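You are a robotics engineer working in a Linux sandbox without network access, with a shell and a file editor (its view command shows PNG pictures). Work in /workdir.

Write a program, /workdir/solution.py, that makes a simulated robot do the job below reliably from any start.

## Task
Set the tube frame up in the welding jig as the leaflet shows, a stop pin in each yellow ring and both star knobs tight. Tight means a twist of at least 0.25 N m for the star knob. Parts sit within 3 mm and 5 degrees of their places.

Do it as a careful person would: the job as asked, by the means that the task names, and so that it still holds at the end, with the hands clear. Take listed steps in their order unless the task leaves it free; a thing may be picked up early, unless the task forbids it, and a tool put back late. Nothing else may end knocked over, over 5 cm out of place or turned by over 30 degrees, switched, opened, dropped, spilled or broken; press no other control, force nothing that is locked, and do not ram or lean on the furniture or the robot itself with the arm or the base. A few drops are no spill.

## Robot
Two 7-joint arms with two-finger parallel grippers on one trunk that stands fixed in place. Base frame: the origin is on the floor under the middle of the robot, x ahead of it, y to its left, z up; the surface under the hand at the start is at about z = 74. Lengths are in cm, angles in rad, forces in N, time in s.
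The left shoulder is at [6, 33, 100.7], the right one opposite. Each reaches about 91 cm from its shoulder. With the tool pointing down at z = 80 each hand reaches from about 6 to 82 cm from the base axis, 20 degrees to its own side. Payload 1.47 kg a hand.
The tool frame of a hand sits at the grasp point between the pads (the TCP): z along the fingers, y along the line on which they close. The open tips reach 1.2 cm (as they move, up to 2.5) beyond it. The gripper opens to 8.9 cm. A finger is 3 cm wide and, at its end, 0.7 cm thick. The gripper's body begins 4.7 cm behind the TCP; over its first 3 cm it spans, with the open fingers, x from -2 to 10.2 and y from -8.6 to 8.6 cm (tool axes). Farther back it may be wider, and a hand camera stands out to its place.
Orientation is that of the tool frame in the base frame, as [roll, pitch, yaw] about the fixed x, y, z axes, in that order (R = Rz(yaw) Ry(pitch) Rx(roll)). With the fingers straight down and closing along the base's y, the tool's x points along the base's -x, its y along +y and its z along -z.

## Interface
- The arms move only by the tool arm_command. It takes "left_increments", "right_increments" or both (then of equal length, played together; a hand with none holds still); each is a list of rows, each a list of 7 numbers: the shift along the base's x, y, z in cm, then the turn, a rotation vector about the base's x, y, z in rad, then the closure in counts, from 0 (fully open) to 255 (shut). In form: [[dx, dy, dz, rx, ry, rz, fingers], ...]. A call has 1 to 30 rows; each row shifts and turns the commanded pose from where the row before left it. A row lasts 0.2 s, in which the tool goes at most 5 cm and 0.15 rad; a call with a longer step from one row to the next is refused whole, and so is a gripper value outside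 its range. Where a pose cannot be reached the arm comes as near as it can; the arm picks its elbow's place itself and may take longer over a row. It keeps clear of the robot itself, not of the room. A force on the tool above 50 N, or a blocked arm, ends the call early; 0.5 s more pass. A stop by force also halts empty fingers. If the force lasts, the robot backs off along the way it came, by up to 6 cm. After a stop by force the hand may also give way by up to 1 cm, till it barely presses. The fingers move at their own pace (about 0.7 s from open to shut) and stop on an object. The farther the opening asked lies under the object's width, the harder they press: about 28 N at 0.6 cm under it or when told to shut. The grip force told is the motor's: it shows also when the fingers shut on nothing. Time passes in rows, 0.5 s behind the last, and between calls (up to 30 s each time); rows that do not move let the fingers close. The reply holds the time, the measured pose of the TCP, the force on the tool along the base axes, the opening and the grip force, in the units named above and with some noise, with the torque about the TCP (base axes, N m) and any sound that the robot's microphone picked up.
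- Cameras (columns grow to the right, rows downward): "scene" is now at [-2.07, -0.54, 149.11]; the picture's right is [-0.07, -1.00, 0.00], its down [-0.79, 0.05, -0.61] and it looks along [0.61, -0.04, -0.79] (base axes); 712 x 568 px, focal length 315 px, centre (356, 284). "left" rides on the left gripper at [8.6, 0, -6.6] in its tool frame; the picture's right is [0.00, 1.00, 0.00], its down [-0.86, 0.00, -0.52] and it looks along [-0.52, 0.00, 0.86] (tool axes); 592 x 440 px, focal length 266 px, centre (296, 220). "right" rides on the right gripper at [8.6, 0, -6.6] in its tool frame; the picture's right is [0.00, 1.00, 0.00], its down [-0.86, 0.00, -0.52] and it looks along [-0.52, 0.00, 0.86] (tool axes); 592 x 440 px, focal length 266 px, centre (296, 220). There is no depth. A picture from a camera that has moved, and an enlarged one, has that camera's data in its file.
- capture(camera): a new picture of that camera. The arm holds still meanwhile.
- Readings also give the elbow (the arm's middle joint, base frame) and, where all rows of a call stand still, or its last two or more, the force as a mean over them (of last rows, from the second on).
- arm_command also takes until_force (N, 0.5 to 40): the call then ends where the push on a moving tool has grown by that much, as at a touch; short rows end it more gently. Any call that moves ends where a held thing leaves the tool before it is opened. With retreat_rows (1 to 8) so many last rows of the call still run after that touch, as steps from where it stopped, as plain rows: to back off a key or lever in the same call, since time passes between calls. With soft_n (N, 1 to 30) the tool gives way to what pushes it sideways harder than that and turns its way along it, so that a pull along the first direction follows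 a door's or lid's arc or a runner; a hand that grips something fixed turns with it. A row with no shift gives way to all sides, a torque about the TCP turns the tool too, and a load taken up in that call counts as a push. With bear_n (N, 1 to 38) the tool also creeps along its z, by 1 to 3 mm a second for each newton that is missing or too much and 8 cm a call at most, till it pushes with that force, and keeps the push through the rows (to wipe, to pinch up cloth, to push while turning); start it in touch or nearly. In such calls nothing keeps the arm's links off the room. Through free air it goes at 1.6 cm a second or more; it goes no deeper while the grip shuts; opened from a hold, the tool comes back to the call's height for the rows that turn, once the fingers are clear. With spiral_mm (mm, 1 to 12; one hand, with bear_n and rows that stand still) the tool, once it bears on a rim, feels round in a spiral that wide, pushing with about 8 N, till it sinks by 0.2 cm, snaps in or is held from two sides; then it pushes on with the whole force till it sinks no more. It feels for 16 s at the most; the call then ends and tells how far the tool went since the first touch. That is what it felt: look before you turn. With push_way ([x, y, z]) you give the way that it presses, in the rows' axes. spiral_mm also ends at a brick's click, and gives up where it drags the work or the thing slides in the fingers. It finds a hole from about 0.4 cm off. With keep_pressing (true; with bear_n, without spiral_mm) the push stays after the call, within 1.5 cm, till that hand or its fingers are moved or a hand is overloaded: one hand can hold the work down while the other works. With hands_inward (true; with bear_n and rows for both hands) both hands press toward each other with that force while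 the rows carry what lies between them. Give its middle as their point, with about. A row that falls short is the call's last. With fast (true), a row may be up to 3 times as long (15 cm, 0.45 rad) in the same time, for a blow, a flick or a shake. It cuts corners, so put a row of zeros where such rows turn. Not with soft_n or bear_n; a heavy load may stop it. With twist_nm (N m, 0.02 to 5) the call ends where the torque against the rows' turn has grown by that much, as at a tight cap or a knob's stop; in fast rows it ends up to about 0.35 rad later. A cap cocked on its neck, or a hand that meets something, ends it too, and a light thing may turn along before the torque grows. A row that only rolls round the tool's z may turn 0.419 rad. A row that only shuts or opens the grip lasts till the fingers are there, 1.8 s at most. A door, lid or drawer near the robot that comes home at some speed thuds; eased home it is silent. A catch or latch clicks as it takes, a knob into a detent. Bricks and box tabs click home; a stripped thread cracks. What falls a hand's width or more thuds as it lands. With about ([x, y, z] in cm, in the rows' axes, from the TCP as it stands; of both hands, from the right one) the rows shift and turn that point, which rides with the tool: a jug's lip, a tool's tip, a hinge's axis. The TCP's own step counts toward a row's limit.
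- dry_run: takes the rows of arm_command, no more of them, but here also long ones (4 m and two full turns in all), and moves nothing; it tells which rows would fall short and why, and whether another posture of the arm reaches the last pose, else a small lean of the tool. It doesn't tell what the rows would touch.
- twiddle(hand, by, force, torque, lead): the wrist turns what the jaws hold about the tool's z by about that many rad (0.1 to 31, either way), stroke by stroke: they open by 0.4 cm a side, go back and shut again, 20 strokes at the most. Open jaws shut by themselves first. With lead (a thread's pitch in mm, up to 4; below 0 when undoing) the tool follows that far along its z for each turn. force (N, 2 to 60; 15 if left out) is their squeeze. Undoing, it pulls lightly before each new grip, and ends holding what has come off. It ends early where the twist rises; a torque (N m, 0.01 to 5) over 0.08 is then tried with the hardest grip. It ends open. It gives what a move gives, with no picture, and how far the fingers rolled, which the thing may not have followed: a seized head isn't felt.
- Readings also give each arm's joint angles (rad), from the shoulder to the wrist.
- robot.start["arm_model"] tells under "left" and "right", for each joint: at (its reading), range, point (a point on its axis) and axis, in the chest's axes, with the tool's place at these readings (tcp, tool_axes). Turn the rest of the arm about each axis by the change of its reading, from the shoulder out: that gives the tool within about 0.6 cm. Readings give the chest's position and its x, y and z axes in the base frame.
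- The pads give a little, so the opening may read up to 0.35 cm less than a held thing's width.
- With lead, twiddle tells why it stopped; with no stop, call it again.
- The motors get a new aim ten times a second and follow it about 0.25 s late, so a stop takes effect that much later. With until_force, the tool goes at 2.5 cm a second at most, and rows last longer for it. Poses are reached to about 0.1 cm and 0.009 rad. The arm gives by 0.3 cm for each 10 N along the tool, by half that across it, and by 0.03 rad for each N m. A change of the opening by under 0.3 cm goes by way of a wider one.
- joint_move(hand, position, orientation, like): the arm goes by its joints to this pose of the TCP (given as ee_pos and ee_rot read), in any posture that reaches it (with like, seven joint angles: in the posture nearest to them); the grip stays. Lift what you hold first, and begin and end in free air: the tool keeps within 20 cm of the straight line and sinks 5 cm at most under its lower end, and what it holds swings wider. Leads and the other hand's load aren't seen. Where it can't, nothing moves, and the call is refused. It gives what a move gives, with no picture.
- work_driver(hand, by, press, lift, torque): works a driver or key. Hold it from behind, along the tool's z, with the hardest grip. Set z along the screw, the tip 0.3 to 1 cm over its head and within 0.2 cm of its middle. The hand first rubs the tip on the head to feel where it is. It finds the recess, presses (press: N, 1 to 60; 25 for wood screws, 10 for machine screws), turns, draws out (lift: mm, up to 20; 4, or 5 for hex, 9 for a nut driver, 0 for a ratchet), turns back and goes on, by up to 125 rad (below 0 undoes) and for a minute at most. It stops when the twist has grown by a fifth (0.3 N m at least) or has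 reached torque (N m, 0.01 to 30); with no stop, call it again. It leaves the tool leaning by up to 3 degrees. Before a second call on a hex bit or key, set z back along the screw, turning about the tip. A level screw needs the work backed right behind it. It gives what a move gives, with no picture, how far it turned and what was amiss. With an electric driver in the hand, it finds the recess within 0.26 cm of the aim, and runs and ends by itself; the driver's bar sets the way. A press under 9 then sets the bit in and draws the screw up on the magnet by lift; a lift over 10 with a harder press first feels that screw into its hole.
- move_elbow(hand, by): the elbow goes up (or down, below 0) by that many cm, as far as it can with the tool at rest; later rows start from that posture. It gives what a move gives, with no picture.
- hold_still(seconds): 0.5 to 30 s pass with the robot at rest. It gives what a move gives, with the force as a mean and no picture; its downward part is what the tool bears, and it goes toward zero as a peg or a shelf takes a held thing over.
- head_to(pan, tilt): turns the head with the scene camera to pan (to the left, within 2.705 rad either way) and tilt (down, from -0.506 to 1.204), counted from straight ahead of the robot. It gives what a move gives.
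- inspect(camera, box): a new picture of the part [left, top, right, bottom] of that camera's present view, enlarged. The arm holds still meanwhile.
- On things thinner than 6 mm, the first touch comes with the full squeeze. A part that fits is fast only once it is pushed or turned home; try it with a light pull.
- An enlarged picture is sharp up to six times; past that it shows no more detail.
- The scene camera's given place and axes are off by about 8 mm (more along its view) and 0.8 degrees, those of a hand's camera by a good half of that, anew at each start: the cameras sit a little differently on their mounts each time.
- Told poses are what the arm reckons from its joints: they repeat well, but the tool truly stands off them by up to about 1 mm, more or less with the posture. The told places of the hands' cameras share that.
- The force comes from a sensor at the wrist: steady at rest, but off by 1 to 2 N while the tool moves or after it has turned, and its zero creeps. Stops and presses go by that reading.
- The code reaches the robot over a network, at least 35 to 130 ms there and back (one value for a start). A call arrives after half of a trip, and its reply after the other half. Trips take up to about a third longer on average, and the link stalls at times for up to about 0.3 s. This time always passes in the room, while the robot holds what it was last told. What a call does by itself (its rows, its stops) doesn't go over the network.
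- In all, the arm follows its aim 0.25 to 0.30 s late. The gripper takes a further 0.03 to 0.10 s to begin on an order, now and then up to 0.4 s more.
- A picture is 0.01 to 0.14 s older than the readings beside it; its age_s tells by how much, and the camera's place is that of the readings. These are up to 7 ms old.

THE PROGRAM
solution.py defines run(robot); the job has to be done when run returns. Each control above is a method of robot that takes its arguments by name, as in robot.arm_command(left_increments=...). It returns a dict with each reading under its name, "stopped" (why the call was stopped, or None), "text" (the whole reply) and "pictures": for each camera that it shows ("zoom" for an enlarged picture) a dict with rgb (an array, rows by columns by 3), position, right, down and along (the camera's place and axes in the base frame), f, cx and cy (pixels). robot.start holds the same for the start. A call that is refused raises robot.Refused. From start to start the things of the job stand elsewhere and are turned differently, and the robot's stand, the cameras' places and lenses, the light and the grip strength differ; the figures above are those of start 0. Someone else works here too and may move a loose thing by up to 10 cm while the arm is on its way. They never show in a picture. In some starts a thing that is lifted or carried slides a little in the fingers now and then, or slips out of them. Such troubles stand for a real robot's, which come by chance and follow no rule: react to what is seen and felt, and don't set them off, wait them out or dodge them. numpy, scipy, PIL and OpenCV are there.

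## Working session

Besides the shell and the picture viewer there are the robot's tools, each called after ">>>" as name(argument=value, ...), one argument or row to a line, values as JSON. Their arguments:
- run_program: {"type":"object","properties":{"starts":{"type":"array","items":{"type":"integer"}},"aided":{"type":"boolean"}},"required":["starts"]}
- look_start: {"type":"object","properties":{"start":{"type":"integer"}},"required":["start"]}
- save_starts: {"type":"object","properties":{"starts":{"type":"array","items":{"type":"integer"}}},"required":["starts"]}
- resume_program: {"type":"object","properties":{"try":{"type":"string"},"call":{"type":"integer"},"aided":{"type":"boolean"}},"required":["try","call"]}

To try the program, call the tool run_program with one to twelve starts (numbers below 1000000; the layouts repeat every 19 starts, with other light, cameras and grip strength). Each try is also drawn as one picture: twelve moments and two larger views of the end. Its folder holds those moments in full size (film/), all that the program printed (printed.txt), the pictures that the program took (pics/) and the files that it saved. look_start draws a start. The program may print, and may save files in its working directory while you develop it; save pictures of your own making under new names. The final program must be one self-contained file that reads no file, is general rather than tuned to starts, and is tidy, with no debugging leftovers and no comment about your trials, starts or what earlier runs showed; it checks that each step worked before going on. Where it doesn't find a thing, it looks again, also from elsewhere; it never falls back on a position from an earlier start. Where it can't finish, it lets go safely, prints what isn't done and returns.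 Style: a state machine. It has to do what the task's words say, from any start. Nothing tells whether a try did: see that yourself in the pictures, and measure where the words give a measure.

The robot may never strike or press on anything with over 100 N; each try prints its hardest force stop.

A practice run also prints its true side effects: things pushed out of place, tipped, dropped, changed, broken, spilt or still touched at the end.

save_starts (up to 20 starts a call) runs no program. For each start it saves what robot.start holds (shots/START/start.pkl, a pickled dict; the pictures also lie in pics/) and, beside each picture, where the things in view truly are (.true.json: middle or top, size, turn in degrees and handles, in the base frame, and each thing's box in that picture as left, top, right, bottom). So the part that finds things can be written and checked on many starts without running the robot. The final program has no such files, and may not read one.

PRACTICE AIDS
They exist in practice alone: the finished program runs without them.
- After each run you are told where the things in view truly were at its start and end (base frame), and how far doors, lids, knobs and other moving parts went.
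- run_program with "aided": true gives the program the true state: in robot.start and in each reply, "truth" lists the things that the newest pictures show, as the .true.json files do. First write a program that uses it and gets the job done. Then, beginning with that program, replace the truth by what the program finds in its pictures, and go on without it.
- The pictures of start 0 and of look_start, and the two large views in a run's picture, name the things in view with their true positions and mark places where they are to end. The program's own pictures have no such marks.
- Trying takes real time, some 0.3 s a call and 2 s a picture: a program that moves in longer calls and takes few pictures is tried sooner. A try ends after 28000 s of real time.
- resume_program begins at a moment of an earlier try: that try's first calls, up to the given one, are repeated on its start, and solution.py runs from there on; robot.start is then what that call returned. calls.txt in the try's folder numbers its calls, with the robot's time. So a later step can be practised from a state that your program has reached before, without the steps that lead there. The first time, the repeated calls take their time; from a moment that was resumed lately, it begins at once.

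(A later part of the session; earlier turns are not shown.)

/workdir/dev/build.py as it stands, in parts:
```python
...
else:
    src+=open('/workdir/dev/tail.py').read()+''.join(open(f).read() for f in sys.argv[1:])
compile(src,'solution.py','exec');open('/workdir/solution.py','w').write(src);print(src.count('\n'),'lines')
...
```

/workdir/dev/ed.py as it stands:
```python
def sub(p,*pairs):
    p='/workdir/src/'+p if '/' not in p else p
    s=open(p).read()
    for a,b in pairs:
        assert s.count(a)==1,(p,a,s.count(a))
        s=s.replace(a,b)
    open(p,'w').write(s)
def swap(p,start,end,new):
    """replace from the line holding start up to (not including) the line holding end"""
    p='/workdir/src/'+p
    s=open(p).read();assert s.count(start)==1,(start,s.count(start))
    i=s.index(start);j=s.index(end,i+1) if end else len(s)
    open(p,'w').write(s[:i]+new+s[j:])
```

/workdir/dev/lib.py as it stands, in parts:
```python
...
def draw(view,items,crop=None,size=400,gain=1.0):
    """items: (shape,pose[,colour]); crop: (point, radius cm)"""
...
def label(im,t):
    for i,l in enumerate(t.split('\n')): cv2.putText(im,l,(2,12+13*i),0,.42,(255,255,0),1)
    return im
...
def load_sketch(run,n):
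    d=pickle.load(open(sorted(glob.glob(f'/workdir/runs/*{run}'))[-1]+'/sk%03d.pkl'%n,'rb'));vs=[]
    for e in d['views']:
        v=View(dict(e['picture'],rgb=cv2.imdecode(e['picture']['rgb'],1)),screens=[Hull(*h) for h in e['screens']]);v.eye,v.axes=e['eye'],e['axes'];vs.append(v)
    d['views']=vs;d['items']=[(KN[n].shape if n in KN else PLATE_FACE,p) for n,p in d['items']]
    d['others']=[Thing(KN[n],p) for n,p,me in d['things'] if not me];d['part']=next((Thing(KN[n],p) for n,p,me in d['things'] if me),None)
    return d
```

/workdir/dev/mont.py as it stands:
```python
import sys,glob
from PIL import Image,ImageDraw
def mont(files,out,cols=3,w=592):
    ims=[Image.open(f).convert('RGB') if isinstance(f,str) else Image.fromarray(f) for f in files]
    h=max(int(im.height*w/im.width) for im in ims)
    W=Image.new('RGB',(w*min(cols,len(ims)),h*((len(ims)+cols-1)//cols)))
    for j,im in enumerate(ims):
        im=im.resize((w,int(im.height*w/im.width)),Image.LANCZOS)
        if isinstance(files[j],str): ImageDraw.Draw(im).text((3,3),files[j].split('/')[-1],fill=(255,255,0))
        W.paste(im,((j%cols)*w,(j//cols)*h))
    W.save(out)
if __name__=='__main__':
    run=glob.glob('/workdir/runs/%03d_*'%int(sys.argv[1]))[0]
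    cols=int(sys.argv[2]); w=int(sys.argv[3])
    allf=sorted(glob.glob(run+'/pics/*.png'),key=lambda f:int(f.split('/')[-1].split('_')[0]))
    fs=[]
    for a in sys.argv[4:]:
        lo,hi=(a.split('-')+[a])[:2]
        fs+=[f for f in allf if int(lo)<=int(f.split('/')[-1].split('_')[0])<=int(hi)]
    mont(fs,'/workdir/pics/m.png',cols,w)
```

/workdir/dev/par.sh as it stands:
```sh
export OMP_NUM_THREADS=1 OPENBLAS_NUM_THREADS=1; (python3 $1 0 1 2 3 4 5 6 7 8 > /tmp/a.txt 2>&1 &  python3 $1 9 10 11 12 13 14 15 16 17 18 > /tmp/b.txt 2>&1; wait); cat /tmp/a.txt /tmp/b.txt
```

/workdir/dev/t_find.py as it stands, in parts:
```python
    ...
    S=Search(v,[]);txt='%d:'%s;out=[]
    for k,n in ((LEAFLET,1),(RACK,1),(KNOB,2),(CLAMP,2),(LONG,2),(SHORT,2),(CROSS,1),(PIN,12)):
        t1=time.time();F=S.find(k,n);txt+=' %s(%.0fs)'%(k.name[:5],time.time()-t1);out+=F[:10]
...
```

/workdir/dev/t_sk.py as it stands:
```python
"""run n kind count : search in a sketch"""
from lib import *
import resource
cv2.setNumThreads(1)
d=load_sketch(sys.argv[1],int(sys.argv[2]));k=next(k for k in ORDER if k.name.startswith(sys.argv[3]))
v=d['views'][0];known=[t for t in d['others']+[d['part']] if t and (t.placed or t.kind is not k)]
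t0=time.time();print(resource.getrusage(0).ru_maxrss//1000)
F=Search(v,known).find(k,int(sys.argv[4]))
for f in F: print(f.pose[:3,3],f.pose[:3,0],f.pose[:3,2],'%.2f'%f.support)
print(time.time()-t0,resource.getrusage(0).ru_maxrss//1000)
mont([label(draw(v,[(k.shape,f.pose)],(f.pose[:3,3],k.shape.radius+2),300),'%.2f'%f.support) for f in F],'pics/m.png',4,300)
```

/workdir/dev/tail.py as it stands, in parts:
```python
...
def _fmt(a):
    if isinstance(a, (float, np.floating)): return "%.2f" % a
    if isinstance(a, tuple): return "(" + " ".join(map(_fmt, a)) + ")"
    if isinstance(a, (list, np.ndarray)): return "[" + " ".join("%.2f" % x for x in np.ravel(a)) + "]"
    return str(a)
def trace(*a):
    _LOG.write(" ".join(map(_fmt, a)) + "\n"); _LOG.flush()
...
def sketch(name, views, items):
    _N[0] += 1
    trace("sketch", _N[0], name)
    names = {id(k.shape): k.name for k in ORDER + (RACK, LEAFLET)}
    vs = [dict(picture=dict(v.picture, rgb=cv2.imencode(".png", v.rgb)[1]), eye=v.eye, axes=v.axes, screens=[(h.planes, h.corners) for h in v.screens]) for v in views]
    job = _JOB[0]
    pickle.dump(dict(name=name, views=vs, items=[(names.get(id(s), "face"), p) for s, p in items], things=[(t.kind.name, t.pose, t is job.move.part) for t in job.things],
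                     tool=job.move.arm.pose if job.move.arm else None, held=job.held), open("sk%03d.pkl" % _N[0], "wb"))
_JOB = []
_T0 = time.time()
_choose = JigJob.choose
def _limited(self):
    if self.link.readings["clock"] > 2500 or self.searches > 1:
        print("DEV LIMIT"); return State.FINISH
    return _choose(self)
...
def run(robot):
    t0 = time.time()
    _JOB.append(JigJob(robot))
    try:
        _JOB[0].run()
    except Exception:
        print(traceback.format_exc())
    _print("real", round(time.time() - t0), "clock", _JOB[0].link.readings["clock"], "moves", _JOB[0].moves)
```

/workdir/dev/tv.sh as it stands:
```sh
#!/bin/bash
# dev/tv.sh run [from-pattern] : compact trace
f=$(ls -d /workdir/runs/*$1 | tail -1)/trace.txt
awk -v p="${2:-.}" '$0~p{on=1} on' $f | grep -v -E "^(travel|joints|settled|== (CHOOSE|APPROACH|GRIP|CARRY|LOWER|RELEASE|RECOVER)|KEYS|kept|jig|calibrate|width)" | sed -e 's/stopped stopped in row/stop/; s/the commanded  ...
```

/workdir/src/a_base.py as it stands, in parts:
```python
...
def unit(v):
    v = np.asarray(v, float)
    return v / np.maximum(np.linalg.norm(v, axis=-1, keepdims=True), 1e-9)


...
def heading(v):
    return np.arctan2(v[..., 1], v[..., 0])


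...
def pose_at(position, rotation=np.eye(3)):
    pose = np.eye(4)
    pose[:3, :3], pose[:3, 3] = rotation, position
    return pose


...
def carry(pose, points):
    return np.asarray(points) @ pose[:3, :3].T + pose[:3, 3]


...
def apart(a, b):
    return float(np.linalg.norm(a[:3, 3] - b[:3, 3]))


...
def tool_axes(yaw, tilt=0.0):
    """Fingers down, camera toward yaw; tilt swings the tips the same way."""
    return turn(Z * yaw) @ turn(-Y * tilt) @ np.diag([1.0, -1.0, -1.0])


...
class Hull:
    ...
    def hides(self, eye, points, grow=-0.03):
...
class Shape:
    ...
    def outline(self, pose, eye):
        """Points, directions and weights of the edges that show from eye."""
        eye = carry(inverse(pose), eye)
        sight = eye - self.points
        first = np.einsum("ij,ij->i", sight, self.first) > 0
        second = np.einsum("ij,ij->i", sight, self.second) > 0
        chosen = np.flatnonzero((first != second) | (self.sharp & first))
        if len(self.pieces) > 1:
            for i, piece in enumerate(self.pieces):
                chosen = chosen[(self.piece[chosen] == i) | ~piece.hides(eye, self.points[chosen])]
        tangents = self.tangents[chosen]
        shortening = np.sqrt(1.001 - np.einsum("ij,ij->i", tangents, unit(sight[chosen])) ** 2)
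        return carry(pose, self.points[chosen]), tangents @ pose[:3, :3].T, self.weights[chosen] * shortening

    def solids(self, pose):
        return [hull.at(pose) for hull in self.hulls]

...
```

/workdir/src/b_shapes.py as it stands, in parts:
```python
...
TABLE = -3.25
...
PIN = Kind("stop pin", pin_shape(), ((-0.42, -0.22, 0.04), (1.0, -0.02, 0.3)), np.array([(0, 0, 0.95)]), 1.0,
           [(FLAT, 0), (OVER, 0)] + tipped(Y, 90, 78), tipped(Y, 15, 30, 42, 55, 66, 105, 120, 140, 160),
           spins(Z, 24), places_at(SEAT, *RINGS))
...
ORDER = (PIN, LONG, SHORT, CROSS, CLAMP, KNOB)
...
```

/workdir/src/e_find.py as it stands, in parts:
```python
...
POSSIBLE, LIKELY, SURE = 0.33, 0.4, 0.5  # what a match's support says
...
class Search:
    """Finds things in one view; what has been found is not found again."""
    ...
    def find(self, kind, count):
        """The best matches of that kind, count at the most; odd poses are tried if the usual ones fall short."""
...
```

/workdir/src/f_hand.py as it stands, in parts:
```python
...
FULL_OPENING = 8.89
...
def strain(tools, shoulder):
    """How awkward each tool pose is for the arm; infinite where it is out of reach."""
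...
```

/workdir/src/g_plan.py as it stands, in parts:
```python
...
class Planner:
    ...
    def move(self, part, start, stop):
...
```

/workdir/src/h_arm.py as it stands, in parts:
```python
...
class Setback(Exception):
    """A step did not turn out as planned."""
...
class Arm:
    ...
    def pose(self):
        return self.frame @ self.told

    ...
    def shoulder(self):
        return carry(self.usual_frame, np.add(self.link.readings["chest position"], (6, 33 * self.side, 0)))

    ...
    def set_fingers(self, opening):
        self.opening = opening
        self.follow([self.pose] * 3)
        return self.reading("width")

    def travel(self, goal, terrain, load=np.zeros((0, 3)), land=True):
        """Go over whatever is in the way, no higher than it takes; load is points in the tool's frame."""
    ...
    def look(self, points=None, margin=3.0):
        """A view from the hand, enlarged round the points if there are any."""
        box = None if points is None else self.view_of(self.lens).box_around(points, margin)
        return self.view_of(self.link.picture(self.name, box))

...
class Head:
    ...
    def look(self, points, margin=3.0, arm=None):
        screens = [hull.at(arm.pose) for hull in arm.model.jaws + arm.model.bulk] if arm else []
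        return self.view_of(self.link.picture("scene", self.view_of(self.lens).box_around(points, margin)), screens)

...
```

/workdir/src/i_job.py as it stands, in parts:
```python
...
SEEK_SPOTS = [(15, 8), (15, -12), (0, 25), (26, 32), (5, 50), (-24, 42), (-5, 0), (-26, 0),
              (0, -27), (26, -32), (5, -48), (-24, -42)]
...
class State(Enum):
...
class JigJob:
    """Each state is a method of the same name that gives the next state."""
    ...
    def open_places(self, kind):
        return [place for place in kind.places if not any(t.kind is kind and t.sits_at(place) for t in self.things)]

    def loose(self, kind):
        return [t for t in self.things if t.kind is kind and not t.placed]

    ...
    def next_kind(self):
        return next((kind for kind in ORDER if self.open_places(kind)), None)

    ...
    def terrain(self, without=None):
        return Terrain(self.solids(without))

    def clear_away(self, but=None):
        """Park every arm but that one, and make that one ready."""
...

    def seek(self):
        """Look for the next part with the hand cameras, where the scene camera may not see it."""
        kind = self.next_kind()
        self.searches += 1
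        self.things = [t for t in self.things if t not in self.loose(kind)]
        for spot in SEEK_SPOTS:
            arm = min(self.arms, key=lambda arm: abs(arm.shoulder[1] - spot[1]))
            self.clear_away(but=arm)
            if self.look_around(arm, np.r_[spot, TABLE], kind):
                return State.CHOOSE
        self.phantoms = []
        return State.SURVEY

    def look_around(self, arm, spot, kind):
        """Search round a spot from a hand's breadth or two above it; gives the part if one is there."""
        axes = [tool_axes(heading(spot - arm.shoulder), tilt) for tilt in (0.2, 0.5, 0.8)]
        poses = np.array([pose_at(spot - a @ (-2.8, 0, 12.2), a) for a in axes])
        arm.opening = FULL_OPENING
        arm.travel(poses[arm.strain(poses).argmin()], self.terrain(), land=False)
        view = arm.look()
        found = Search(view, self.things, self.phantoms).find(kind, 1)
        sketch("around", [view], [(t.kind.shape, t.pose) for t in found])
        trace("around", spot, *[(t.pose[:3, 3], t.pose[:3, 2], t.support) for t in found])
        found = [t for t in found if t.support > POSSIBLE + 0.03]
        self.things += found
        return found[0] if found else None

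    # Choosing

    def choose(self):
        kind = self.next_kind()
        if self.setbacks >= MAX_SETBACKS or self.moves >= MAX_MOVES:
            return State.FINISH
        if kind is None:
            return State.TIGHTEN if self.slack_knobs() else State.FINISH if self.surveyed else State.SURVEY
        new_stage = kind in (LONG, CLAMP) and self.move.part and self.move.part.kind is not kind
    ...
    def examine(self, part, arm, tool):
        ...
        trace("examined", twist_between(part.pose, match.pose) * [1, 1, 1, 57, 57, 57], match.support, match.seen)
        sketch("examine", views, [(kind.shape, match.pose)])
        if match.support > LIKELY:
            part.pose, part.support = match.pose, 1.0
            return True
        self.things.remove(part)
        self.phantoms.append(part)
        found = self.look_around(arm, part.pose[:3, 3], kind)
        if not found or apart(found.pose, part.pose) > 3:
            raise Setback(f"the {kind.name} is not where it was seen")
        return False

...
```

View /workdir/pics/m1.png

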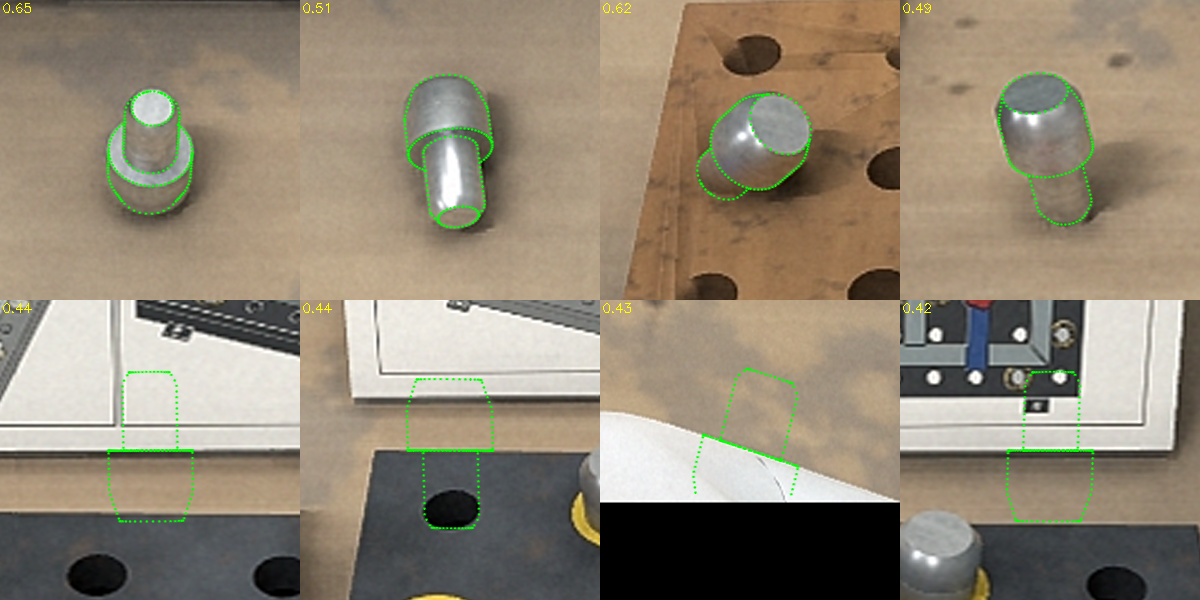

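```bash
cd /workdir && cat > /tmp/e.py <<'E'
import sys;sys.path.insert(0,'dev')
from ed import *
swap('a_base.py','        sight = eye - self.points','    def solids(self','''        sight = unit(eye - self.points)
        first, second = (np.einsum("ij,ij->i", sight, normals) for normals in (self.first, self.second))
        chosen = np.flatnonzero(((first > 0) != (second > 0)) | (self.sharp & (first > 0)))
        if len(self.pieces) > 1:
            for i, piece in enumerate(self.pieces):
                chosen = chosen[(self.piece[chosen] == i) | ~piece.hides(eye, self.points[chosen])]
        tangents, facing = self.tangents[chosen], np.minimum(first, second)[chosen]
        weights = self.weights[chosen] * np.sqrt(1.001 - np.einsum("ij,ij->i", tangents, sight[chosen]) ** 2)
        weights *= np.where(facing > 0, np.clip(facing / 0.15, 0.01, 1), 1)  # a face seen edge on is one line
        return carry(pose, self.points[chosen]), tangents @ pose[:3, :3].T, weights

''')
sub('dev/t_find.py',('(PIN,12)','(PIN,11)'))
E
python3 /tmp/e.py; python3 dev/t_sk.py 015_start10 23 stop 7;  time bash dev/par.sh dev/t_find.py
```

```text
122
[-19.03  -1.71  -1.3 ] [-1.  0. -0.] [ 0.  0. -1.] 0.65
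[-22.64  12.3   -2.08] [ 0.  0. -1.] [0.98 0.19 0.  ] 0.51
[ 3.73 28.7   1.3 ] [-0.17 -0.72 -0.67] [-0.2  -0.64  0.74] 0.62
[27.15 32.71 -1.1 ] [1. 0. 0.] [0. 0. 1.] 0.50
[ 20.08 -17.72  -2.05] [-0.03 -0.1  -0.99] [-0.13 -0.99  0.1 ] 0.37
[10.61 17.39  1.7 ] [ 0.72  0.   -0.7 ] [0.7  0.   0.72] 0.37
[19.84 -7.99 -1.78] [-0.02 -0.05 -1.  ] [ 0.09  0.99 -0.05] 0.36
41.76656675338745 280
0:  stop (34s) 0.69 0.68 0.67 0.65 0.64 0.59 0.54 0.52 0.51 0.44 |0.36[-22,7,-1 d2.2 T52/0] MISSED [] 45s 328
1:  stop (40s) 0.70 0.68 0.68 0.64 0.57 0.57 0.57 0.56 0.52 0.50 |0.36[21,-9,-2 d30.3 T89/0] MISSED [] 51s 380
2:  stop (35s) 0.73 0.69 0.66 0.64 0.61 0.59 0.58 0.57 0.57 0.67 |0.36[-30,21,-2 d2.2 T49/0] MISSED [] 44s 400
3:  stop (43s) 0.67 0.66 0.65 0.63 0.62 0.61 0.59 0.58 0.55 0.52 |0.36[-23,-1,-1 d2.2 T55/0] MISSED [] 55s 418
4:  stop (35s) 0.73 0.68 0.68 0.64 0.60 0.58 0.57 0.55 0.51 0.42 |0.38[-26,15,-1 d2.0 T50/0] MISSED [] 46s 426
5:  stop (37s) 0.68 0.64 0.64 0.63 0.63 0.61 0.57 0.57 0.55 0.44 |0.35[21,-9,-2 d33.6 T91/0] MISSED [] 47s 429
6:  stop (42s) 0.68 0.67 0.67 0.67 0.65 0.59 0.56 0.54 0.54 0.50 |0.35[-4,18,1 d15.4 T78/0] MISSED [] 62s 429
7:  stop (35s) 0.77 0.73 0.70 0.69 0.68 0.65 0.64 0.63 0.60 0.57 |0.35[-19,6,-2 d2.6 T56/0] MISSED [] 45s 429
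8:  stop (38s) 0.69 0.63 0.60 0.59 0.58 0.58 0.56 0.55 0.54 0.44[!35,-25,-2 d51.5 T80/0] |0.39 MISSED [] 54s 429
9:  stop (34s) 0.72 0.69 0.66 0.65 0.62 0.60 0.60 0.55 0.54 0.52 |0.34[-20,-2,-1 d2.2 T53/0] MISSED [] 45s 320
10: stop (37s) 0.65 0.64 0.61 0.60 0.59 0.55 0.54 0.54 0.53 0.48 |0.35[16,8,-1 d10.2 T138/0] MISSED [] 48s 371
11: stop (34s) 0.73 0.70 0.69 0.67 0.66 0.63 0.63 0.61 0.56 0.55 |0.37[-17,14,-2 d2.6 T58/0] MISSED [] 44s 392
12: stop (31s) 0.68 0.66 0.65 0.65 0.62 0.60 0.56 0.54 0.53 0.48 |0.42[10,8,2 d24.5 T42/0] MISSED [] 40s 412
13: stop (32s) 0.69 0.66 0.66 0.65 0.62 0.59 0.59 0.54 0.54 0.51 |0.34[-4,18,1 d8.9 T79/0] MISSED [] 44s 412
14: stop (32s) 0.70 0.68 0.64 0.61 0.61 0.56 0.54 0.53 0.52 0.48 |0.37[-16,-4,-1 d2.4 T59/0] MISSED [] 43s 412
15: stop (39s) 0.70 0.68 0.67 0.65 0.59 0.59 0.57 0.53 0.52 0.48 |0.36[19,-6,-1 d4.4 T139/0] MISSED [] 51s 412
16: stop (38s) 0.71 0.69 0.67 0.64 0.63 0.61 0.59 0.57 0.55 0.54 |0.36[-25,8,-1 d2.0 T50/0] MISSED [] 50s 418
17: stop (37s) 0.74 0.70 0.69 0.69 0.66 0.66 0.63 0.63 0.60 0.58 |0.36[22,-9,-2 d31.9 T91/0] MISSED [] 46s 424
18: stop (38s) 0.66 0.63 0.62 0.62 0.61 0.55 0.53 0.53 0.51 0.48 |0.36[-19,-6,-2 d2.4 T55/0] MISSED [] 50s 424
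real	7m47.048s
user	15m6.255s
sys	0m4.720s
```

```bash
cd /workdir && time bash dev/par.sh dev/t_plan.py
```

```text
0: STOP  L4(37>37) L4(22>22) R15* L8*(52>38) LONG  SHORT CROSS CLAMP STAR  59s
1: STOP  R17*(60>30) L9*(38>52) LONG  SHORT CROSS SHOVE14 [ 29.75 -29.86   0.85] [ 0.64  0.02 -0.76] [-16.19  -0.52   0.  ] 5s CLAMP STAR  64s
2: STOP  L5(47>15) LONG  SHORT CROSS CLAMP STAR  41s
3: STOP  L13*(10>0) L8*(38>52) LONG  SHORT CROSS CLAMP STAR  58s
4: STOP  L15*(4>0) R8*(30>60) SHOVE20 [ 9.98 21.78  0.85] [ 0.37  0.37 -0.85] [2.62 2.62 0.  ] 20s L17* R10*(30>60) LONG  SHORT CROSS CLAMP STAR  71s
5: STOP  L4(37>37) R19*(6>0) R10*(38>52) LONG  SHORT CROSS CLAMP STAR  49s
6: STOP  LONG  SHORT CROSS CLAMP STAR  L11(45>45) 28s
7: STOP  LONG  SHORT CROSS SHOVE14 [ 21.47 -38.25   0.85] [ 0.63 -0.14 -0.76] [-7.52  1.65  0.  ] 9s CLAMP STAR  55s
8: STOP  L5(37>37) R8*(29>60) L14*(1>0) L8*(30>60) !!STUCK[([34.9, -25.2, -2.0], [-0.26, -0.95, 0.16])] LONG  SHORT CROSS CLAMP STAR  57s
9: STOP  L4(37>37) L6(45>45) LONG  L11(35>35) SHORT SHOVE9 [ 15.52 -22.24   0.79] [ 0.3   0.   -0.96] [-21.7   -0.15   0.  ] 27s CROSS CLAMP STAR  80s
10: STOP  R13*(1>0) R9*(38>52) L16*(60>30) R8*(30>60) LONG  SHORT CROSS CLAMP STAR  73s
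11: STOP  L12*(10>0) L8*(38>52) L15*(14>15) L8*(38>52) LONG  SHORT CROSS CLAMP STAR  65s
12: STOP  LONG  SHORT CROSS R13*(45>45) CLAMP STAR  29s
13: STOP  LONG  SHORT CROSS CLAMP STAR  25s
14: STOP  LONG  SHORT CROSS CLAMP STAR  L4(35>35) 17s
15: STOP  L9*(2>60) LONG  SHORT CROSS CLAMP STAR  40s
16: STOP  LONG  SHORT CROSS CLAMP L4 STAR  25s
17: STOP  LONG  R4 SHORT CROSS CLAMP STAR  34s
18: STOP  L4(37>37) R5(19>60) LONG  SHORT CROSS CLAMP STAR  58s
real	8m1.450s
user	15m12.290s
sys	0m5.472s
```

```bash
cd /workdir && cat > /tmp/e.py <<'E'
import sys;sys.path.insert(0,'dev')
from ed import *
swap('i_job.py','    def seek(self','    # Choosing','''    def seek(self):
        """Look for the next part with the hand cameras, where the scene camera may not see it."""
        kind, sightings = self.next_kind(), []
        self.searches += 1
        self.things = [t for t in self.things if t not in self.loose(kind)]
        for spot in SEEK_SPOTS:
            arm = min(self.arms, key=lambda arm: abs(arm.shoulder[1] - spot[1]))
            self.clear_away(but=arm)
            sightings += self.look_around(arm, np.r_[spot, TABLE], kind)
            if any(part.support > SURE for part in sightings):
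                break
        if not sightings:
            self.phantoms = []
            return State.SURVEY
        self.things.append(max(sightings, key=lambda part: part.support))
        return State.CHOOSE

    def look_around(self, arm, spot, kind):
        """Search round a spot from a hand's breadth or two above it; lists the part if one is there."""
        axes = [tool_axes(heading(spot - arm.shoulder), tilt) for tilt in (0.2, 0.5, 0.8)]
        poses = np.array([pose_at(spot - a @ (-2.8, 0, 12.2), a) for a in axes])
        arm.opening = FULL_OPENING
        arm.travel(poses[arm.strain(poses).argmin()], self.terrain(), land=False)
        view = arm.look()
        found = Search(view, self.things, self.phantoms).find(kind, 1)
        sketch("around", [view], [(t.kind.shape, t.pose) for t in found])
        trace("around", spot, *[(t.pose[:3, 3], t.pose[:3, 2], t.support) for t in found])
        return found

''')
sub('i_job.py',('''        if not found or apart(found.pose, part.pose) > 3:
            raise Setback(f"the {kind.name} is not where it was seen")
''','''        if not found or found[0].support < LIKELY or apart(found[0].pose, part.pose) > 3:
            raise Setback(f"the {kind.name} is not where it was seen")
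        self.things += found
'''))
sub('dev/tail.py',('''    _JOB.append(JigJob(robot))
''','''    if len(robot.start.get("pictures", {})) < 3:
        robot.start["pictures"] = {c: robot.capture(camera=c)["pictures"][c] for c in ("scene", "left", "right")}
    _LIMIT[0] += robot.start["clock"]
    _JOB.append(JigJob(robot))
'''),('> 2500 or','> _LIMIT[0] or'),('_JOB = []\n','_JOB = []\n_LIMIT = [2800]\n'))
E
python3 /tmp/e.py; cat > dev/x_drop.py <<'E'

_LIMIT[0] = 4000
_LEFT = {k: 1 for k in ORDER}
_carry = JigJob.carry
def _dropping(self):
    part, arm = self.move.part, self.move.arm
    if not (self.move.stop.final and _LEFT[part.kind] and (part.kind is not PIN or len(self.open_places(PIN)) < 4)):
        return _carry(self)
    _LEFT[part.kind] -= 1
    rng = np.random.default_rng(int(self.link.readings["clock"] * 10))
    def go(*legs, step):
        del arm.go
        n = max(1, int(len(legs[1]) * rng.uniform(0.6, 0.92)))
        arm.go(legs[0], legs[1][:n], step=step)
        arm.set_fingers(7.0)
        raise Setback("TEST DROP " + part.kind.name + _fmt(arm.pose[:3, 3]))
    arm.go = go
    return _carry(self)
JigJob.carry = _dropping
E
python3 dev/build.py dev/x_drop.py
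```

```text
2046 lines
ATTR? capture 2020
```

>>> run_program(
  starts=[6,11,15,18],
)

```text
start 6: the program ran to its end; ended at 1991 s after 1059 calls; force stops 0; side effects: none; picture: runs/016_start6/film.png
truly, at the start (base frame, cm): stop pin middle [39.5, 16.4, 76.0], turned 30.0 degrees; stop pin middle [45.0, -1.9, 76.0], turned -98.0 degrees; stop pin middle [39.0, 10.1, 76.0], turned -22.0 degrees; stop pin middle [43.5, 5.8, 76.0], turned 15.0 degrees; stop pin middle [37.8, 27.4, 76.0], turned 177.0 degrees; stop pin middle [75.7, -5.6, 76.0], turned -135.0 degrees; stop pin middle [89.5, 26.9, 76.0], turned -65.0 degrees; stop pin middle [43.3, 25.2, 76.0], turned -127.0 degrees; stop pin middle [73.3, 37.2, 76.0], turned 60.0 degrees; stop pin middle [78.1, 20.9, 76.0], turned -90.0 degrees; long mitred tube middle [70.9, -30.4, 75.2], turned 179.0 degrees; short mitred tube middle [57.0, -42.1, 75.2], turned 0.0 degrees; clamp bar middle [61.3, 31.9, 74.6], turned -86.0 degrees; long mitred tube middle [59.9, -37.3, 75.2], turned 0.0 degrees; short mitred tube middle [50.8, -48.2, 75.2], turned -9.0 degrees; clamp bar middle [58.8, 46.0, 74.6], turned 92.0 degrees
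truly, at the end (base frame, cm): stop pin middle [66.5, -23.0, 77.0], turned -16.0 degrees; stop pin middle [71.5, -18.0, 77.0], turned -104.0 degrees; stop pin middle [51.5, -18.0, 77.0], turned -101.0 degrees; stop pin middle [61.5, -8.0, 77.0], turned -78.0 degrees; stop pin middle [56.5, -23.0, 77.0], turned 146.0 degrees; stop pin middle [61.5, -3.0, 77.0], turned 125.0 degrees; stop pin middle [56.5, 12.0, 77.0], turned -146.0 degrees; stop pin middle [66.5, 12.0, 77.0], turned -124.0 degrees; stop pin middle [51.5, 7.0, 77.0], turned 57.0 degrees; stop pin middle [71.5, 7.0, 77.0], turned -79.0 degrees; long mitred tube middle [53.9, -5.4, 78.4], turned -90.0 degrees; short mitred tube middle [61.4, 9.5, 78.4], turned -180.0 degrees; clamp bar middle [61.6, -13.0, 80.3], turned -90.0 degrees; long mitred tube middle [69.0, -5.5, 78.4], turned 90.0 degrees; short mitred tube middle [61.5, -20.6, 78.4], turned 0.0 degrees; clamp bar middle [61.6, 1.9, 80.3], turned 90.0 degrees
carry: the right arm was stopped: stopped in row 9 (right hand): the held thing left the tool; the commanded pose is now the measured one
carry: the right arm was stopped: stopped in row 14 (right hand): the held thing left the tool; the commanded pose is now the measured one
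carry: TEST DROP stop pin[4.36 2.00 6.22]
carry: TEST DROP long tube[-1.26 -9.15 10.06]
carry: the right arm was stopped: stopped in row 11 (right hand): the held thing left the tool; the commanded pose is now the measured one
approach: the long tube is not where it was seen
grip: the fingers met something on the way down to the long tube
grip: the fingers shut to 3.3 cm, which is not the long tube
grip: the fingers shut to 3.3 cm, which is not the long tube
carry: TEST DROP short tube[-2.72 -21.91 5.78]
carry: TEST DROP cross tube[3.70 -5.22 9.93]
lower: the right arm fell short
grip: the fingers met something on the way down to the long tube
carry: TEST DROP clamp bar[-1.43 10.09 10.06]
carry: TEST DROP star knob[1.87 -1.68 8.62]
DEV LIMIT
Not done: 2 x star knob not in place
real 2550 clock 1990.9 moves 45

start 11: the program ran to its end; ended at 4043 s after 1815 calls; force stops 0; side effects: none; picture: runs/016_start11/film.png
truly, at the start (base frame, cm): stop pin middle [78.6, 23.0, 76.0], turned 11.0 degrees; stop pin middle [76.8, 7.1, 75.2], turned -89.0 degrees; stop pin middle [44.6, -9.4, 76.0], turned 171.0 degrees; stop pin middle [57.1, 11.0, 76.0], turned -144.0 degrees; stop pin middle [40.8, 20.8, 76.0], turned 152.0 degrees; stop pin middle [73.9, 25.1, 75.1], turned 1.0 degrees; stop pin middle [42.1, 3.2, 76.0], turned 6.0 degrees; stop pin middle [66.7, 28.1, 76.0], turned -139.0 degrees; stop pin middle [51.3, 25.5, 76.0], turned -137.0 degrees; stop pin middle [36.3, 4.4, 76.0], turned 104.0 degrees; long mitred tube middle [65.1, -35.1, 75.2], turned -179.0 degrees; short mitred tube middle [42.5, -52.6, 75.2], turned -24.0 degrees; clamp bar middle [51.7, 42.3, 74.6], turned 123.0 degrees; long mitred tube middle [64.6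, -41.7, 75.2], turned 2.0 degrees; short mitred tube middle [64.7, -60.1, 75.2], turned 38.0 degrees; clamp bar middle [50.7, 31.5, 74.6], turned -88.0 degrees
truly, at the end (base frame, cm): stop pin middle [66.5, -28.0, 77.0], turned 145.0 degrees; stop pin middle [56.5, 7.0, 77.0], turned -87.0 degrees; stop pin middle [61.5, -13.0, 77.0], turned 101.0 degrees; stop pin middle [51.5, -23.0, 77.0], turned 117.0 degrees; stop pin middle [56.5, -28.0, 77.0], turned -34.0 degrees; stop pin middle [51.5, 2.0, 77.0], turned -172.0 degrees; stop pin middle [61.5, -8.0, 77.0], turned -132.0 degrees; stop pin middle [66.5, 7.1, 77.0], turned 117.0 degrees; long mitred tube middle [54.1, -10.5, 78.4], turned -90.0 degrees; short mitred tube middle [38.4, -2.4, 75.2], turned -180.0 degrees; clamp bar middle [51.7, 42.3, 74.6], turned 123.0 degrees; long mitred tube middle [69.0, -10.5, 78.4], turned 90.0 degrees; short mitred tube middle [61.6, -25.4, 78.4], turned 0.0 degrees; clamp bar middle [50.7, 31.5, 74.6], turned -88.0 degrees; square-cut tube middle [61.5, 4.4, 78.4], turned -180.0 degrees; star knob middle [65.6, 34.7, 75.2], turned 27.0 degrees
carry: the right arm was stopped: stopped in row 12 (right hand): the held thing left the tool; the commanded pose is now the measured one
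grip: the stop pin is no longer in the fingers
carry: TEST DROP stop pin[-2.00 -6.39 11.32]
carry: the right arm was stopped: stopped in row 9 (right hand): the held thing left the tool; the commanded pose is now the measured one
grip: the right arm was stopped: stopped in row 7 (right hand): the held thing left the tool; the commanded pose is now the measured one
carry: TEST DROP long tube[6.44 -7.23 6.20]
carry: TEST DROP short tube[-2.44 -18.35 6.79]
grip: the fingers shut to 3.3 cm, which is not the short tube
grip: the short tube is no longer in the fingers
lower: cannot see how the short tube sits in the fingers
carry: TEST DROP cross tube[-5.47 3.50 8.05]
grip: the right arm was stopped: stopped in row 7 (right hand): the held thing left the tool; the commanded pose is now the measured one
grip: the right arm was stopped: stopped in row 7 (right hand): the held thing left the tool; the commanded pose is now the measured one
lower: the cross tube does not go into its place
lower: the cross tube does not go into its place
lower: the cross tube does not go into its place
lower: the cross tube does not go into its place
lower: the cross tube does not go into its place
lower: the cross tube does not go into its place
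lower: the cross tube does not go into its place
lower: the cross tube does not go into its place
lower: the cross tube does not go into its place
lower: the cross tube does not go into its place
lower: the cross tube does not go into its place
lower: the cross tube does not go into its place
lower: the cross tube does not go into its place
lower: the cross tube does not go into its place
lower: the cross tube does not go into its place
lower: the cross tube does not go into its place
lower: the cross tube does not go into its place
DEV LIMIT
Not done: 1 x cross tube not in place
Not done: 2 x clamp bar not in place
Not done: 2 x star knob not in place
real 5469 clock 4042.5 moves 63

start 15: the program ran to its end; ended at 1100 s after 418 calls; force stops 0; side effects: none; picture: runs/016_start15/film.png
truly, at the start (base frame, cm): stop pin middle [40.5, -2.2, 76.0], turned -42.0 degrees; stop pin middle [36.6, 9.8, 76.0], turned 147.0 degrees; stop pin middle [41.3, 40.5, 76.0], turned -88.0 degrees; stop pin middle [71.9, 48.8, 76.0], turned 105.0 degrees; stop pin middle [75.5, 42.4, 76.0], turned -168.0 degrees; stop pin middle [64.0, 31.2, 76.0], turned -37.0 degrees; stop pin middle [76.9, 5.7, 76.0], turned 159.0 degrees; stop pin middle [33.3, 16.4, 76.0], turned -74.0 degrees; stop pin middle [77.4, 16.3, 76.0], turned -85.0 degrees; stop pin middle [68.7, 31.8, 75.5], turned 167.0 degrees; long mitred tube middle [64.5, -15.5, 75.2], turned 0.0 degrees; short mitred tube middle [48.3, -30.9, 75.2], turned -7.0 degrees; clamp bar middle [59.0, 47.7, 74.6], turned -99.0 degrees; long mitred tube middle [68.0, -21.2, 75.2], turned -178.0 degrees; short mitred tube middle [71.1, -37.7, 75.2], turned -130.0 degrees; clamp bar middle [56.8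, 62.3, 74.6], turned -98.0 degrees
truly, at the end (base frame, cm): stop pin middle [66.5, -8.0, 77.0], turned -70.0 degrees; stop pin middle [51.5, -3.0, 77.0], turned 116.0 degrees; stop pin middle [51.5, 22.0, 77.0], turned -116.0 degrees; stop pin middle [71.5, 22.0, 77.0], turned 109.0 degrees; stop pin middle [66.5, 27.0, 77.0], turned 161.0 degrees; stop pin middle [56.5, 27.0, 77.0], turned 56.0 degrees; stop pin middle [71.5, -3.0, 77.0], turned 101.0 degrees; long mitred tube middle [64.5, -15.5, 75.2], turned 0.0 degrees; short mitred tube middle [48.3, -30.9, 75.2], turned -7.0 degrees; clamp bar middle [59.0, 47.7, 74.6], turned -99.0 degrees; long mitred tube middle [56.6, 0.2, 79.4], turned -108.0 degrees; short mitred tube middle [71.1, -37.7, 75.2], turned -130.0 degrees; clamp bar middle [56.8, 62.3, 74.6], turned -98.0 degrees; square-cut tube middle [52.9, -38.8, 75.2], turned 24.0 degrees; star knob middle [76.7, 34.4, 75.2], turned -68.0 degrees; star knob middle [74.5, 56.2, 75.2], turned -11.0 degrees
carry: TEST DROP stop pin[11.65 -8.69 5.90]
approach: the stop pin is not where it was seen
grip: the fingers met something on the way down to the long tube
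carry: TEST DROP long tube[-5.22 -9.28 10.07]
DEV LIMIT
Not done: 2 x stop pin not in place
Not done: 2 x long tube not in place
Not done: 2 x short tube not in place
Not done: 1 x cross tube not in place
Not done: 2 x clamp bar not in place
Not done: 2 x star knob not in place
real 1570 clock 1099.6 moves 15

start 18: the program ran to its end; ended at 3455 s after 2070 calls; force stops 0; side effects: none; picture: runs/016_start18/film.png
truly, at the start (base frame, cm): stop pin middle [43.8, 28.4, 76.0], turned -65.0 degrees; stop pin middle [66.1, 21.2, 76.0], turned 91.0 degrees; stop pin middle [46.1, 4.4, 75.1], turned 108.0 degrees; stop pin middle [40.4, -5.8, 76.0], turned -126.0 degrees; stop pin middle [43.1, 9.4, 76.0], turned -92.0 degrees; stop pin middle [37.2, 9.5, 76.0], turned 73.0 degrees; stop pin middle [75.3, 13.3, 76.4], turned -41.0 degrees; stop pin middle [85.2, 27.8, 76.0], turned -29.0 degrees; stop pin middle [90.0, 26.4, 76.0], turned 158.0 degrees; stop pin middle [40.6, 36.3, 76.0], turned -132.0 degrees; long mitred tube middle [62.3, -24.7, 75.2], turned 4.0 degrees; short mitred tube middle [47.8, -51.1, 75.2], turned -16.0 degrees; clamp bar middle [58.0, 37.1, 74.6], turned -85.0 degrees; long mitred tube middle [67.3, -33.1, 75.2], turned 0.0 degrees; short mitred tube middle [61.3, -41.6, 75.2], turned -7.0 degrees; clamp bar middle [66.1, 53.2, 74.6], turned -55.0 degrees
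truly, at the end (base frame, cm): stop pin middle [51.5, 12.0, 77.0], turned -101.0 degrees; stop pin middle [61.5, -3.0, 77.0], turned 98.0 degrees; stop pin middle [51.5, -13.0, 77.0], turned -122.0 degrees; stop pin middle [61.5, 2.0, 77.0], turned -124.0 degrees; stop pin middle [56.5, 17.0, 77.0], turned 79.0 degrees; stop pin middle [56.5, -18.0, 77.0], turned -57.0 degrees; stop pin middle [66.5, -18.0, 77.0], turned -169.0 degrees; stop pin middle [66.5, 17.0, 77.0], turned 168.0 degrees; long mitred tube middle [40.4, -21.5, 75.2], turned -90.0 degrees; short mitred tube middle [60.6, -15.5, 78.4], turned 1.0 degrees; clamp bar middle [58.0, 37.1, 74.6], turned -85.0 degrees; long mitred tube middle [69.0, -1.5, 78.4], turned -90.0 degrees; short mitred tube middle [61.9, 14.3, 78.4], turned 177.0 degrees; clamp bar middle [66.1, 53.2, 74.6], turned -55.0 degrees; square-cut tube middle [38.3, 0.7, 75.2], turned 179.0 degrees; star knob middle [45.6, 46.9, 75.2], turned -86.0 degrees
carry: TEST DROP stop pin[12.66 13.07 6.19]
carry: TEST DROP long tube[7.17 -5.14 7.11]
carry: TEST DROP short tube[-0.20 -22.47 5.44]
approach: the short tube is not where it was seen
carry: TEST DROP cross tube[-1.13 -5.99 9.93]
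release: the right arm fell short
grip: the fingers shut to 3.3 cm, which is not the short tube
lower: the left arm fell short
lower: the long tube does not go into its place
lower: the long tube does not go into its place
lower: the long tube does not go into its place
lower: the long tube does not go into its place
lower: the long tube does not go into its place
lower: the long tube does not go into its place
lower: the long tube does not go into its place
lower: the long tube does not go into its place
lower: the long tube does not go into its place
lower: the long tube does not go into its place
lower: the long tube does not go into its place
lower: the long tube does not go into its place
lower: the long tube does not go into its place
lower: the long tube does not go into its place
lower: the long tube does not go into its place
lower: the long tube does not go into its place
lower: the long tube does not go into its place
lower: the long tube does not go into its place
lower: the long tube does not go into its place
lower: the long tube does not go into its place
lower: the long tube does not go into its place
lower: the long tube does not go into its place
Not done: 2 x long tube not in place
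Not done: 2 x short tube not in place
Not done: 1 x cross tube not in place
Not done: 2 x clamp bar not in place
Not done: 2 x star knob not in place
real 4458 clock 3455.0 moves 59
```

```bash
cd /workdir; W=170 dev/tv.sh 016_start15 "TEST DROP long" | head -40; echo; W=170 dev/tv.sh 016_start6 "TEST DROP star" | head -24
```

```text
!! carry: TEST DROP long tube[-5.22 -9.28 10.07]
== SURVEY 710.60
sketch 43 survey
found (leaflet [20.39 0.60 -3.25] 1.00 0.71) (pin rack [-1.47 29.09 -0.35] 1.00 0.68) (star knob [15.25 24.92 -1.50] 1.00 0.67) (star knob [13.07 46.77 -1.50] 1.00 0.65) 
== SEEK 716.40
sketch 44 around
around [15.00 8.00 -3.25] ([3.41 18.54 1.90] [0 -0.80 -0.60] 0.37)
sketch 45 around
around [15.00 -12.00 -3.25] ([27.95 -24.18 -2.08] [-0.42 -0.87 0.26] 0.34)
sketch 46 around
around [0 25.00 -3.25]
sketch 47 around
around [26.00 32.00 -3.25]
sketch 48 around
around [5.00 50 -3.25] ([-8.72 52.35 -0.86] [-0.15 -0.96 0.21] 0.36)
sketch 49 around
around [-24.00 42.00 -3.25] ([-40.07 39.02 -1.08] [0.65 -0.02 -0.76] 0.33)
sketch 50 around
around [-5.00 0 -3.25] ([-0.79 -2.20 3.81] [-0.93 0.29 0.23] 0.37)
sketch 51 around
around [-26.00 0 -3.25]
sketch 52 around
around [0 -27.00 -3.25] ([-5.62 -17.52 3.40] [-0.69 0.13 0.71] 0.38)
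sketch 53 around
around [26.00 -32.00 -3.25] ([20.18 -11.71 -1.50] [0.94 0 -0.33] 0.39)
sketch 54 around
around [5.00 -48.00 -3.25]
sketch 55 around
around [-24.00 -42.00 -3.25]
== SEEK 910
sketch 56 around
around [15.00 8.00 -3.25] ([19.83 8.07 -1.82] [0.99 0 -0.15] 0.34)
sketch 57 around
around [15.00 -12.00 -3.25] ([30.07 -25.31 -2.07] [-0.45 -0.86 0.26] 0.35)
sketch 58 around
around [0 25.00 -3.25] ([-6.30 49.58 -1.24] [-0.10 -0.66 -0.74] 0.34)
sketch 59 around
around [26.00 32.00 -3.25]
sketch 60 around
around [5.00 50 -3.25] ([-8.71 52.37 -0.86] [-0.15 -0.97 0.21] 0.36)

!! carry: TEST DROP star knob[1.87 -1.68 8.62]
== SURVEY 1955.00
sketch 118 survey
found (leaflet [21.62 7.01 -3.25] 1.00 0.64) (pin rack [-1.49 29.01 -0.35] 1.00 0.67) (star knob [27.99 29.13 -1.33] 0.11 0.49)
== SEEK 1960.30
sketch 119 around
around [15.00 8.00 -3.25] ([4.23 -4.30 2.35] [0.64 -0.76 -0.08] 0.53)
== SEEK 1977.80
sketch 120 around
around [15.00 8.00 -3.25] ([4.14 -4.37 2.25] [0.63 -0.77 -0.07] 0.51)
!! DEV LIMIT
== FINISH 1982.90
!! Not done: 2 x star knob not in place
```

```bash
cd /workdir && cat > dev/jig.py <<'E'
"""crop of the jig in survey sketches: run:n ..."""
from lib import *
ims=[]
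for a in sys.argv[2:]:
    r,n=a.split(':');d=load_sketch(r,int(n))
    ims.append(label(draw(d['views'][0],d['items'],((0,0,0),22),900,1.2)[130:740],a))
mont(ims,'pics/m.png',2,int(sys.argv[1]))
E
grep -h "sketch.*survey" runs/016_start11/trace.txt | tr '\n' ' ';echo; grep -h "sketch.*survey" runs/016_start18/trace.txt | tr '\n' ' '; grep -A12 "TEST DROP long" runs/016_start15/trace.txt | grep kept; python3 dev/jig.py 760 016_start15:43 016_start6:118
```

```text
sketch 1 survey sketch 6 survey sketch 26 survey sketch 32 survey sketch 41 survey sketch 49 survey sketch 51 survey sketch 55 survey sketch 61 survey sketch 63 survey sketch 71 survey sketch 98 survey sketch 100 survey sketch 103 survey sketch 108 survey sketch 110 survey sketch 112 survey sketch 118 survey sketch 124 survey sketch 130 survey sketch 136 survey sketch 142 survey sketch 148 survey sketch 155 survey sketch 163 survey sketch 169 survey sketch 175 survey sketch 182 survey sketch 188 survey sketch 194 survey sketch 200 survey sketch 207 survey sketch 213 survey sketch 219 survey 
sketch 1 survey sketch 24 survey sketch 37 survey sketch 39 survey sketch 49 survey sketch 52 survey sketch 70 survey sketch 77 survey sketch 85 survey sketch 94 survey sketch 104 survey sketch 113 survey sketch 122 survey sketch 131 survey sketch 140 survey sketch 149 survey sketch 158 survey sketch 167 survey sketch 176 survey sketch 185 survey sketch 194 survey sketch 203 survey sketch 212 survey sketch 221 survey sketch 230 survey sketch 239 survey sketch 248 survey sketch 257 survey sketch 266 survey sketch 275 survey sketch 284 survey sketch 293 survey sketch 302 survey kept stop pin [-9.96 -12.50 -0.09] 0.77 0.79
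kept stop pin [-4.98 -17.52 -0.07] 0.42 0.78
kept stop pin [5.04 -17.52 -0.07] 0.74 0.77
kept stop pin [-9.96 12.52 -0.08] 0.74 0.78
kept stop pin [5.07 17.52 -0.07] 0.72 0.76
kept stop pin [0.01 -2.46 -0.07] 0.21 0.78
```

View /workdir/pics/m.png

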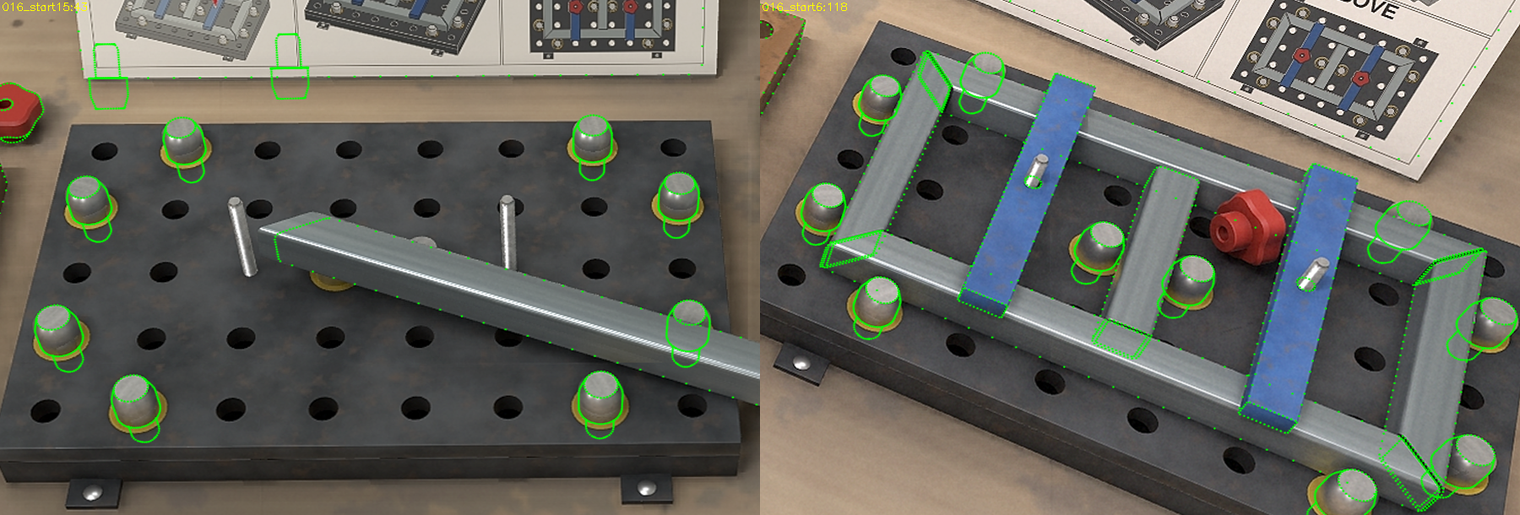

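```bash
cd /workdir && python3 dev/jig.py 620 016_start11:61 016_start11:98 016_start11:118 016_start18:37 016_start18:49 016_start18:85;  W=140 dev/tv.sh 016_start11 "TEST DROP cross" | grep -v -E "^hold|^found|^stop" | head -48
```

```text
!! carry: TEST DROP cross tube[-5.47 3.50 8.05]
== SURVEY 1865.70
sketch 108 survey
move cross tube right 2.41 True [-13.34 2.44 1.06] [-0.48 0.06 0.88] to [0 0 1.15] [0 0 1.00]
examined [-0.44 0.11 0.41 2.68 4.28 0.89] 0.58 1.92
sketch 109 examine
grip 1.69 (4.10 4.10) [-2.89 0 1.91] [0.16 -0.01 -0.99] [-0.26 0 -0.97]
!! grip: the right arm was stopped: stopped in row 7 (right hand): the held thing left the tool; the commanded pose is now the measured one
== SURVEY 1903.00
sketch 110 survey
move cross tube right 2.49 True [-13.29 2.40 1.02] [-0.47 0.07 0.88] to [0 0 1.15] [0 0 1.00]
examined [-0.48 0.09 0.47 3.69 4.03 1.54] 0.56 1.93
sketch 111 examine
grip 1.70 (4.10 4.10) [-2.89 0 1.91] [0.16 0 -0.99] [-0.26 0 -0.97]
!! grip: the right arm was stopped: stopped in row 7 (right hand): the held thing left the tool; the commanded pose is now the measured one
== SURVEY 1938.40
sketch 112 survey
move cross tube right 2.68 True [-13.31 2.36 1.03] [-0.47 0.10 0.88] to [0 0 1.15] [0 0 1.00]
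examined [-0.48 0.08 0.42 5.02 4.24 2.03] 0.55 1.92
sketch 113 examine
grip 1.69 (4.10 4.10) [-2.89 0 1.91] [0.15 0 -0.99] [-0.26 0 -0.97]
sketch 114 hold
lowered cross tube 0 stay -0.19 [-0.10 -0.20 -1.90] [-0.01 0 2.55 0.02 0.19 0.04]
sketch 115 hold
lowered cross tube 1 stay -0.19 [-0.30 0 -1.80] [0.01 0.02 2.52 0.08 0.11 0.02]
spiral left [0.06 0.21 2.43 0 0 -0.01]
sketch 116 hold
lowered cross tube 2 stay -0.12 [0.50 0.10 -1.90] [0.01 0.01 2.53 0.09 0.13 0.20]
spiral left [-0.43 0.29 2.47 0 0 0]
sketch 117 hold
lowered cross tube 3 stay -0.06 [0.20 0.20 -1.50] [0.04 0.08 2.55 0.19 -0.01 0.06]
spiral left [-0.53 0.20 2.44 0 -0.01 -0.01]
!! lower: the cross tube does not go into its place
== SURVEY 2061.40
sketch 118 survey
move cross tube right 1.83 True [-22.30 8.02 -1.94] [0 0 1.00] to [0 0 1.15] [0 0 1.00]
examined [-0.74 -0.07 0 0 0 -0.16] 0.71 1.00
sketch 119 examine
grip 1.54 (4.10 4.10) [-3.40 0 1.58] [0 0 -1.00] [0 0 -1.00]
sketch 120 hold
lowered cross tube 0 stay -0.20 [-0.60 0 -0.90] [-0.01 -0.02 2.56 -0.15 -0.22 -0.02]
sketch 121 hold
lowered cross tube 1 stay -0.20 [0 -0.10 -1.30] [-0.02 -0.02 2.53 0.38 -0.05 -0.23]
spiral left [-0.02 0.13 2.41 0 -0.01 -0.02]
sketch 122 hold
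lowered cross tube 2 stay -0.08 [0 0 -2.00] [0.02 -0.02 2.53 0.13 0.07 -0.11]
spiral left [-0.37 0.30 2.44 0 -0.01 0]
sketch 123 hold
```

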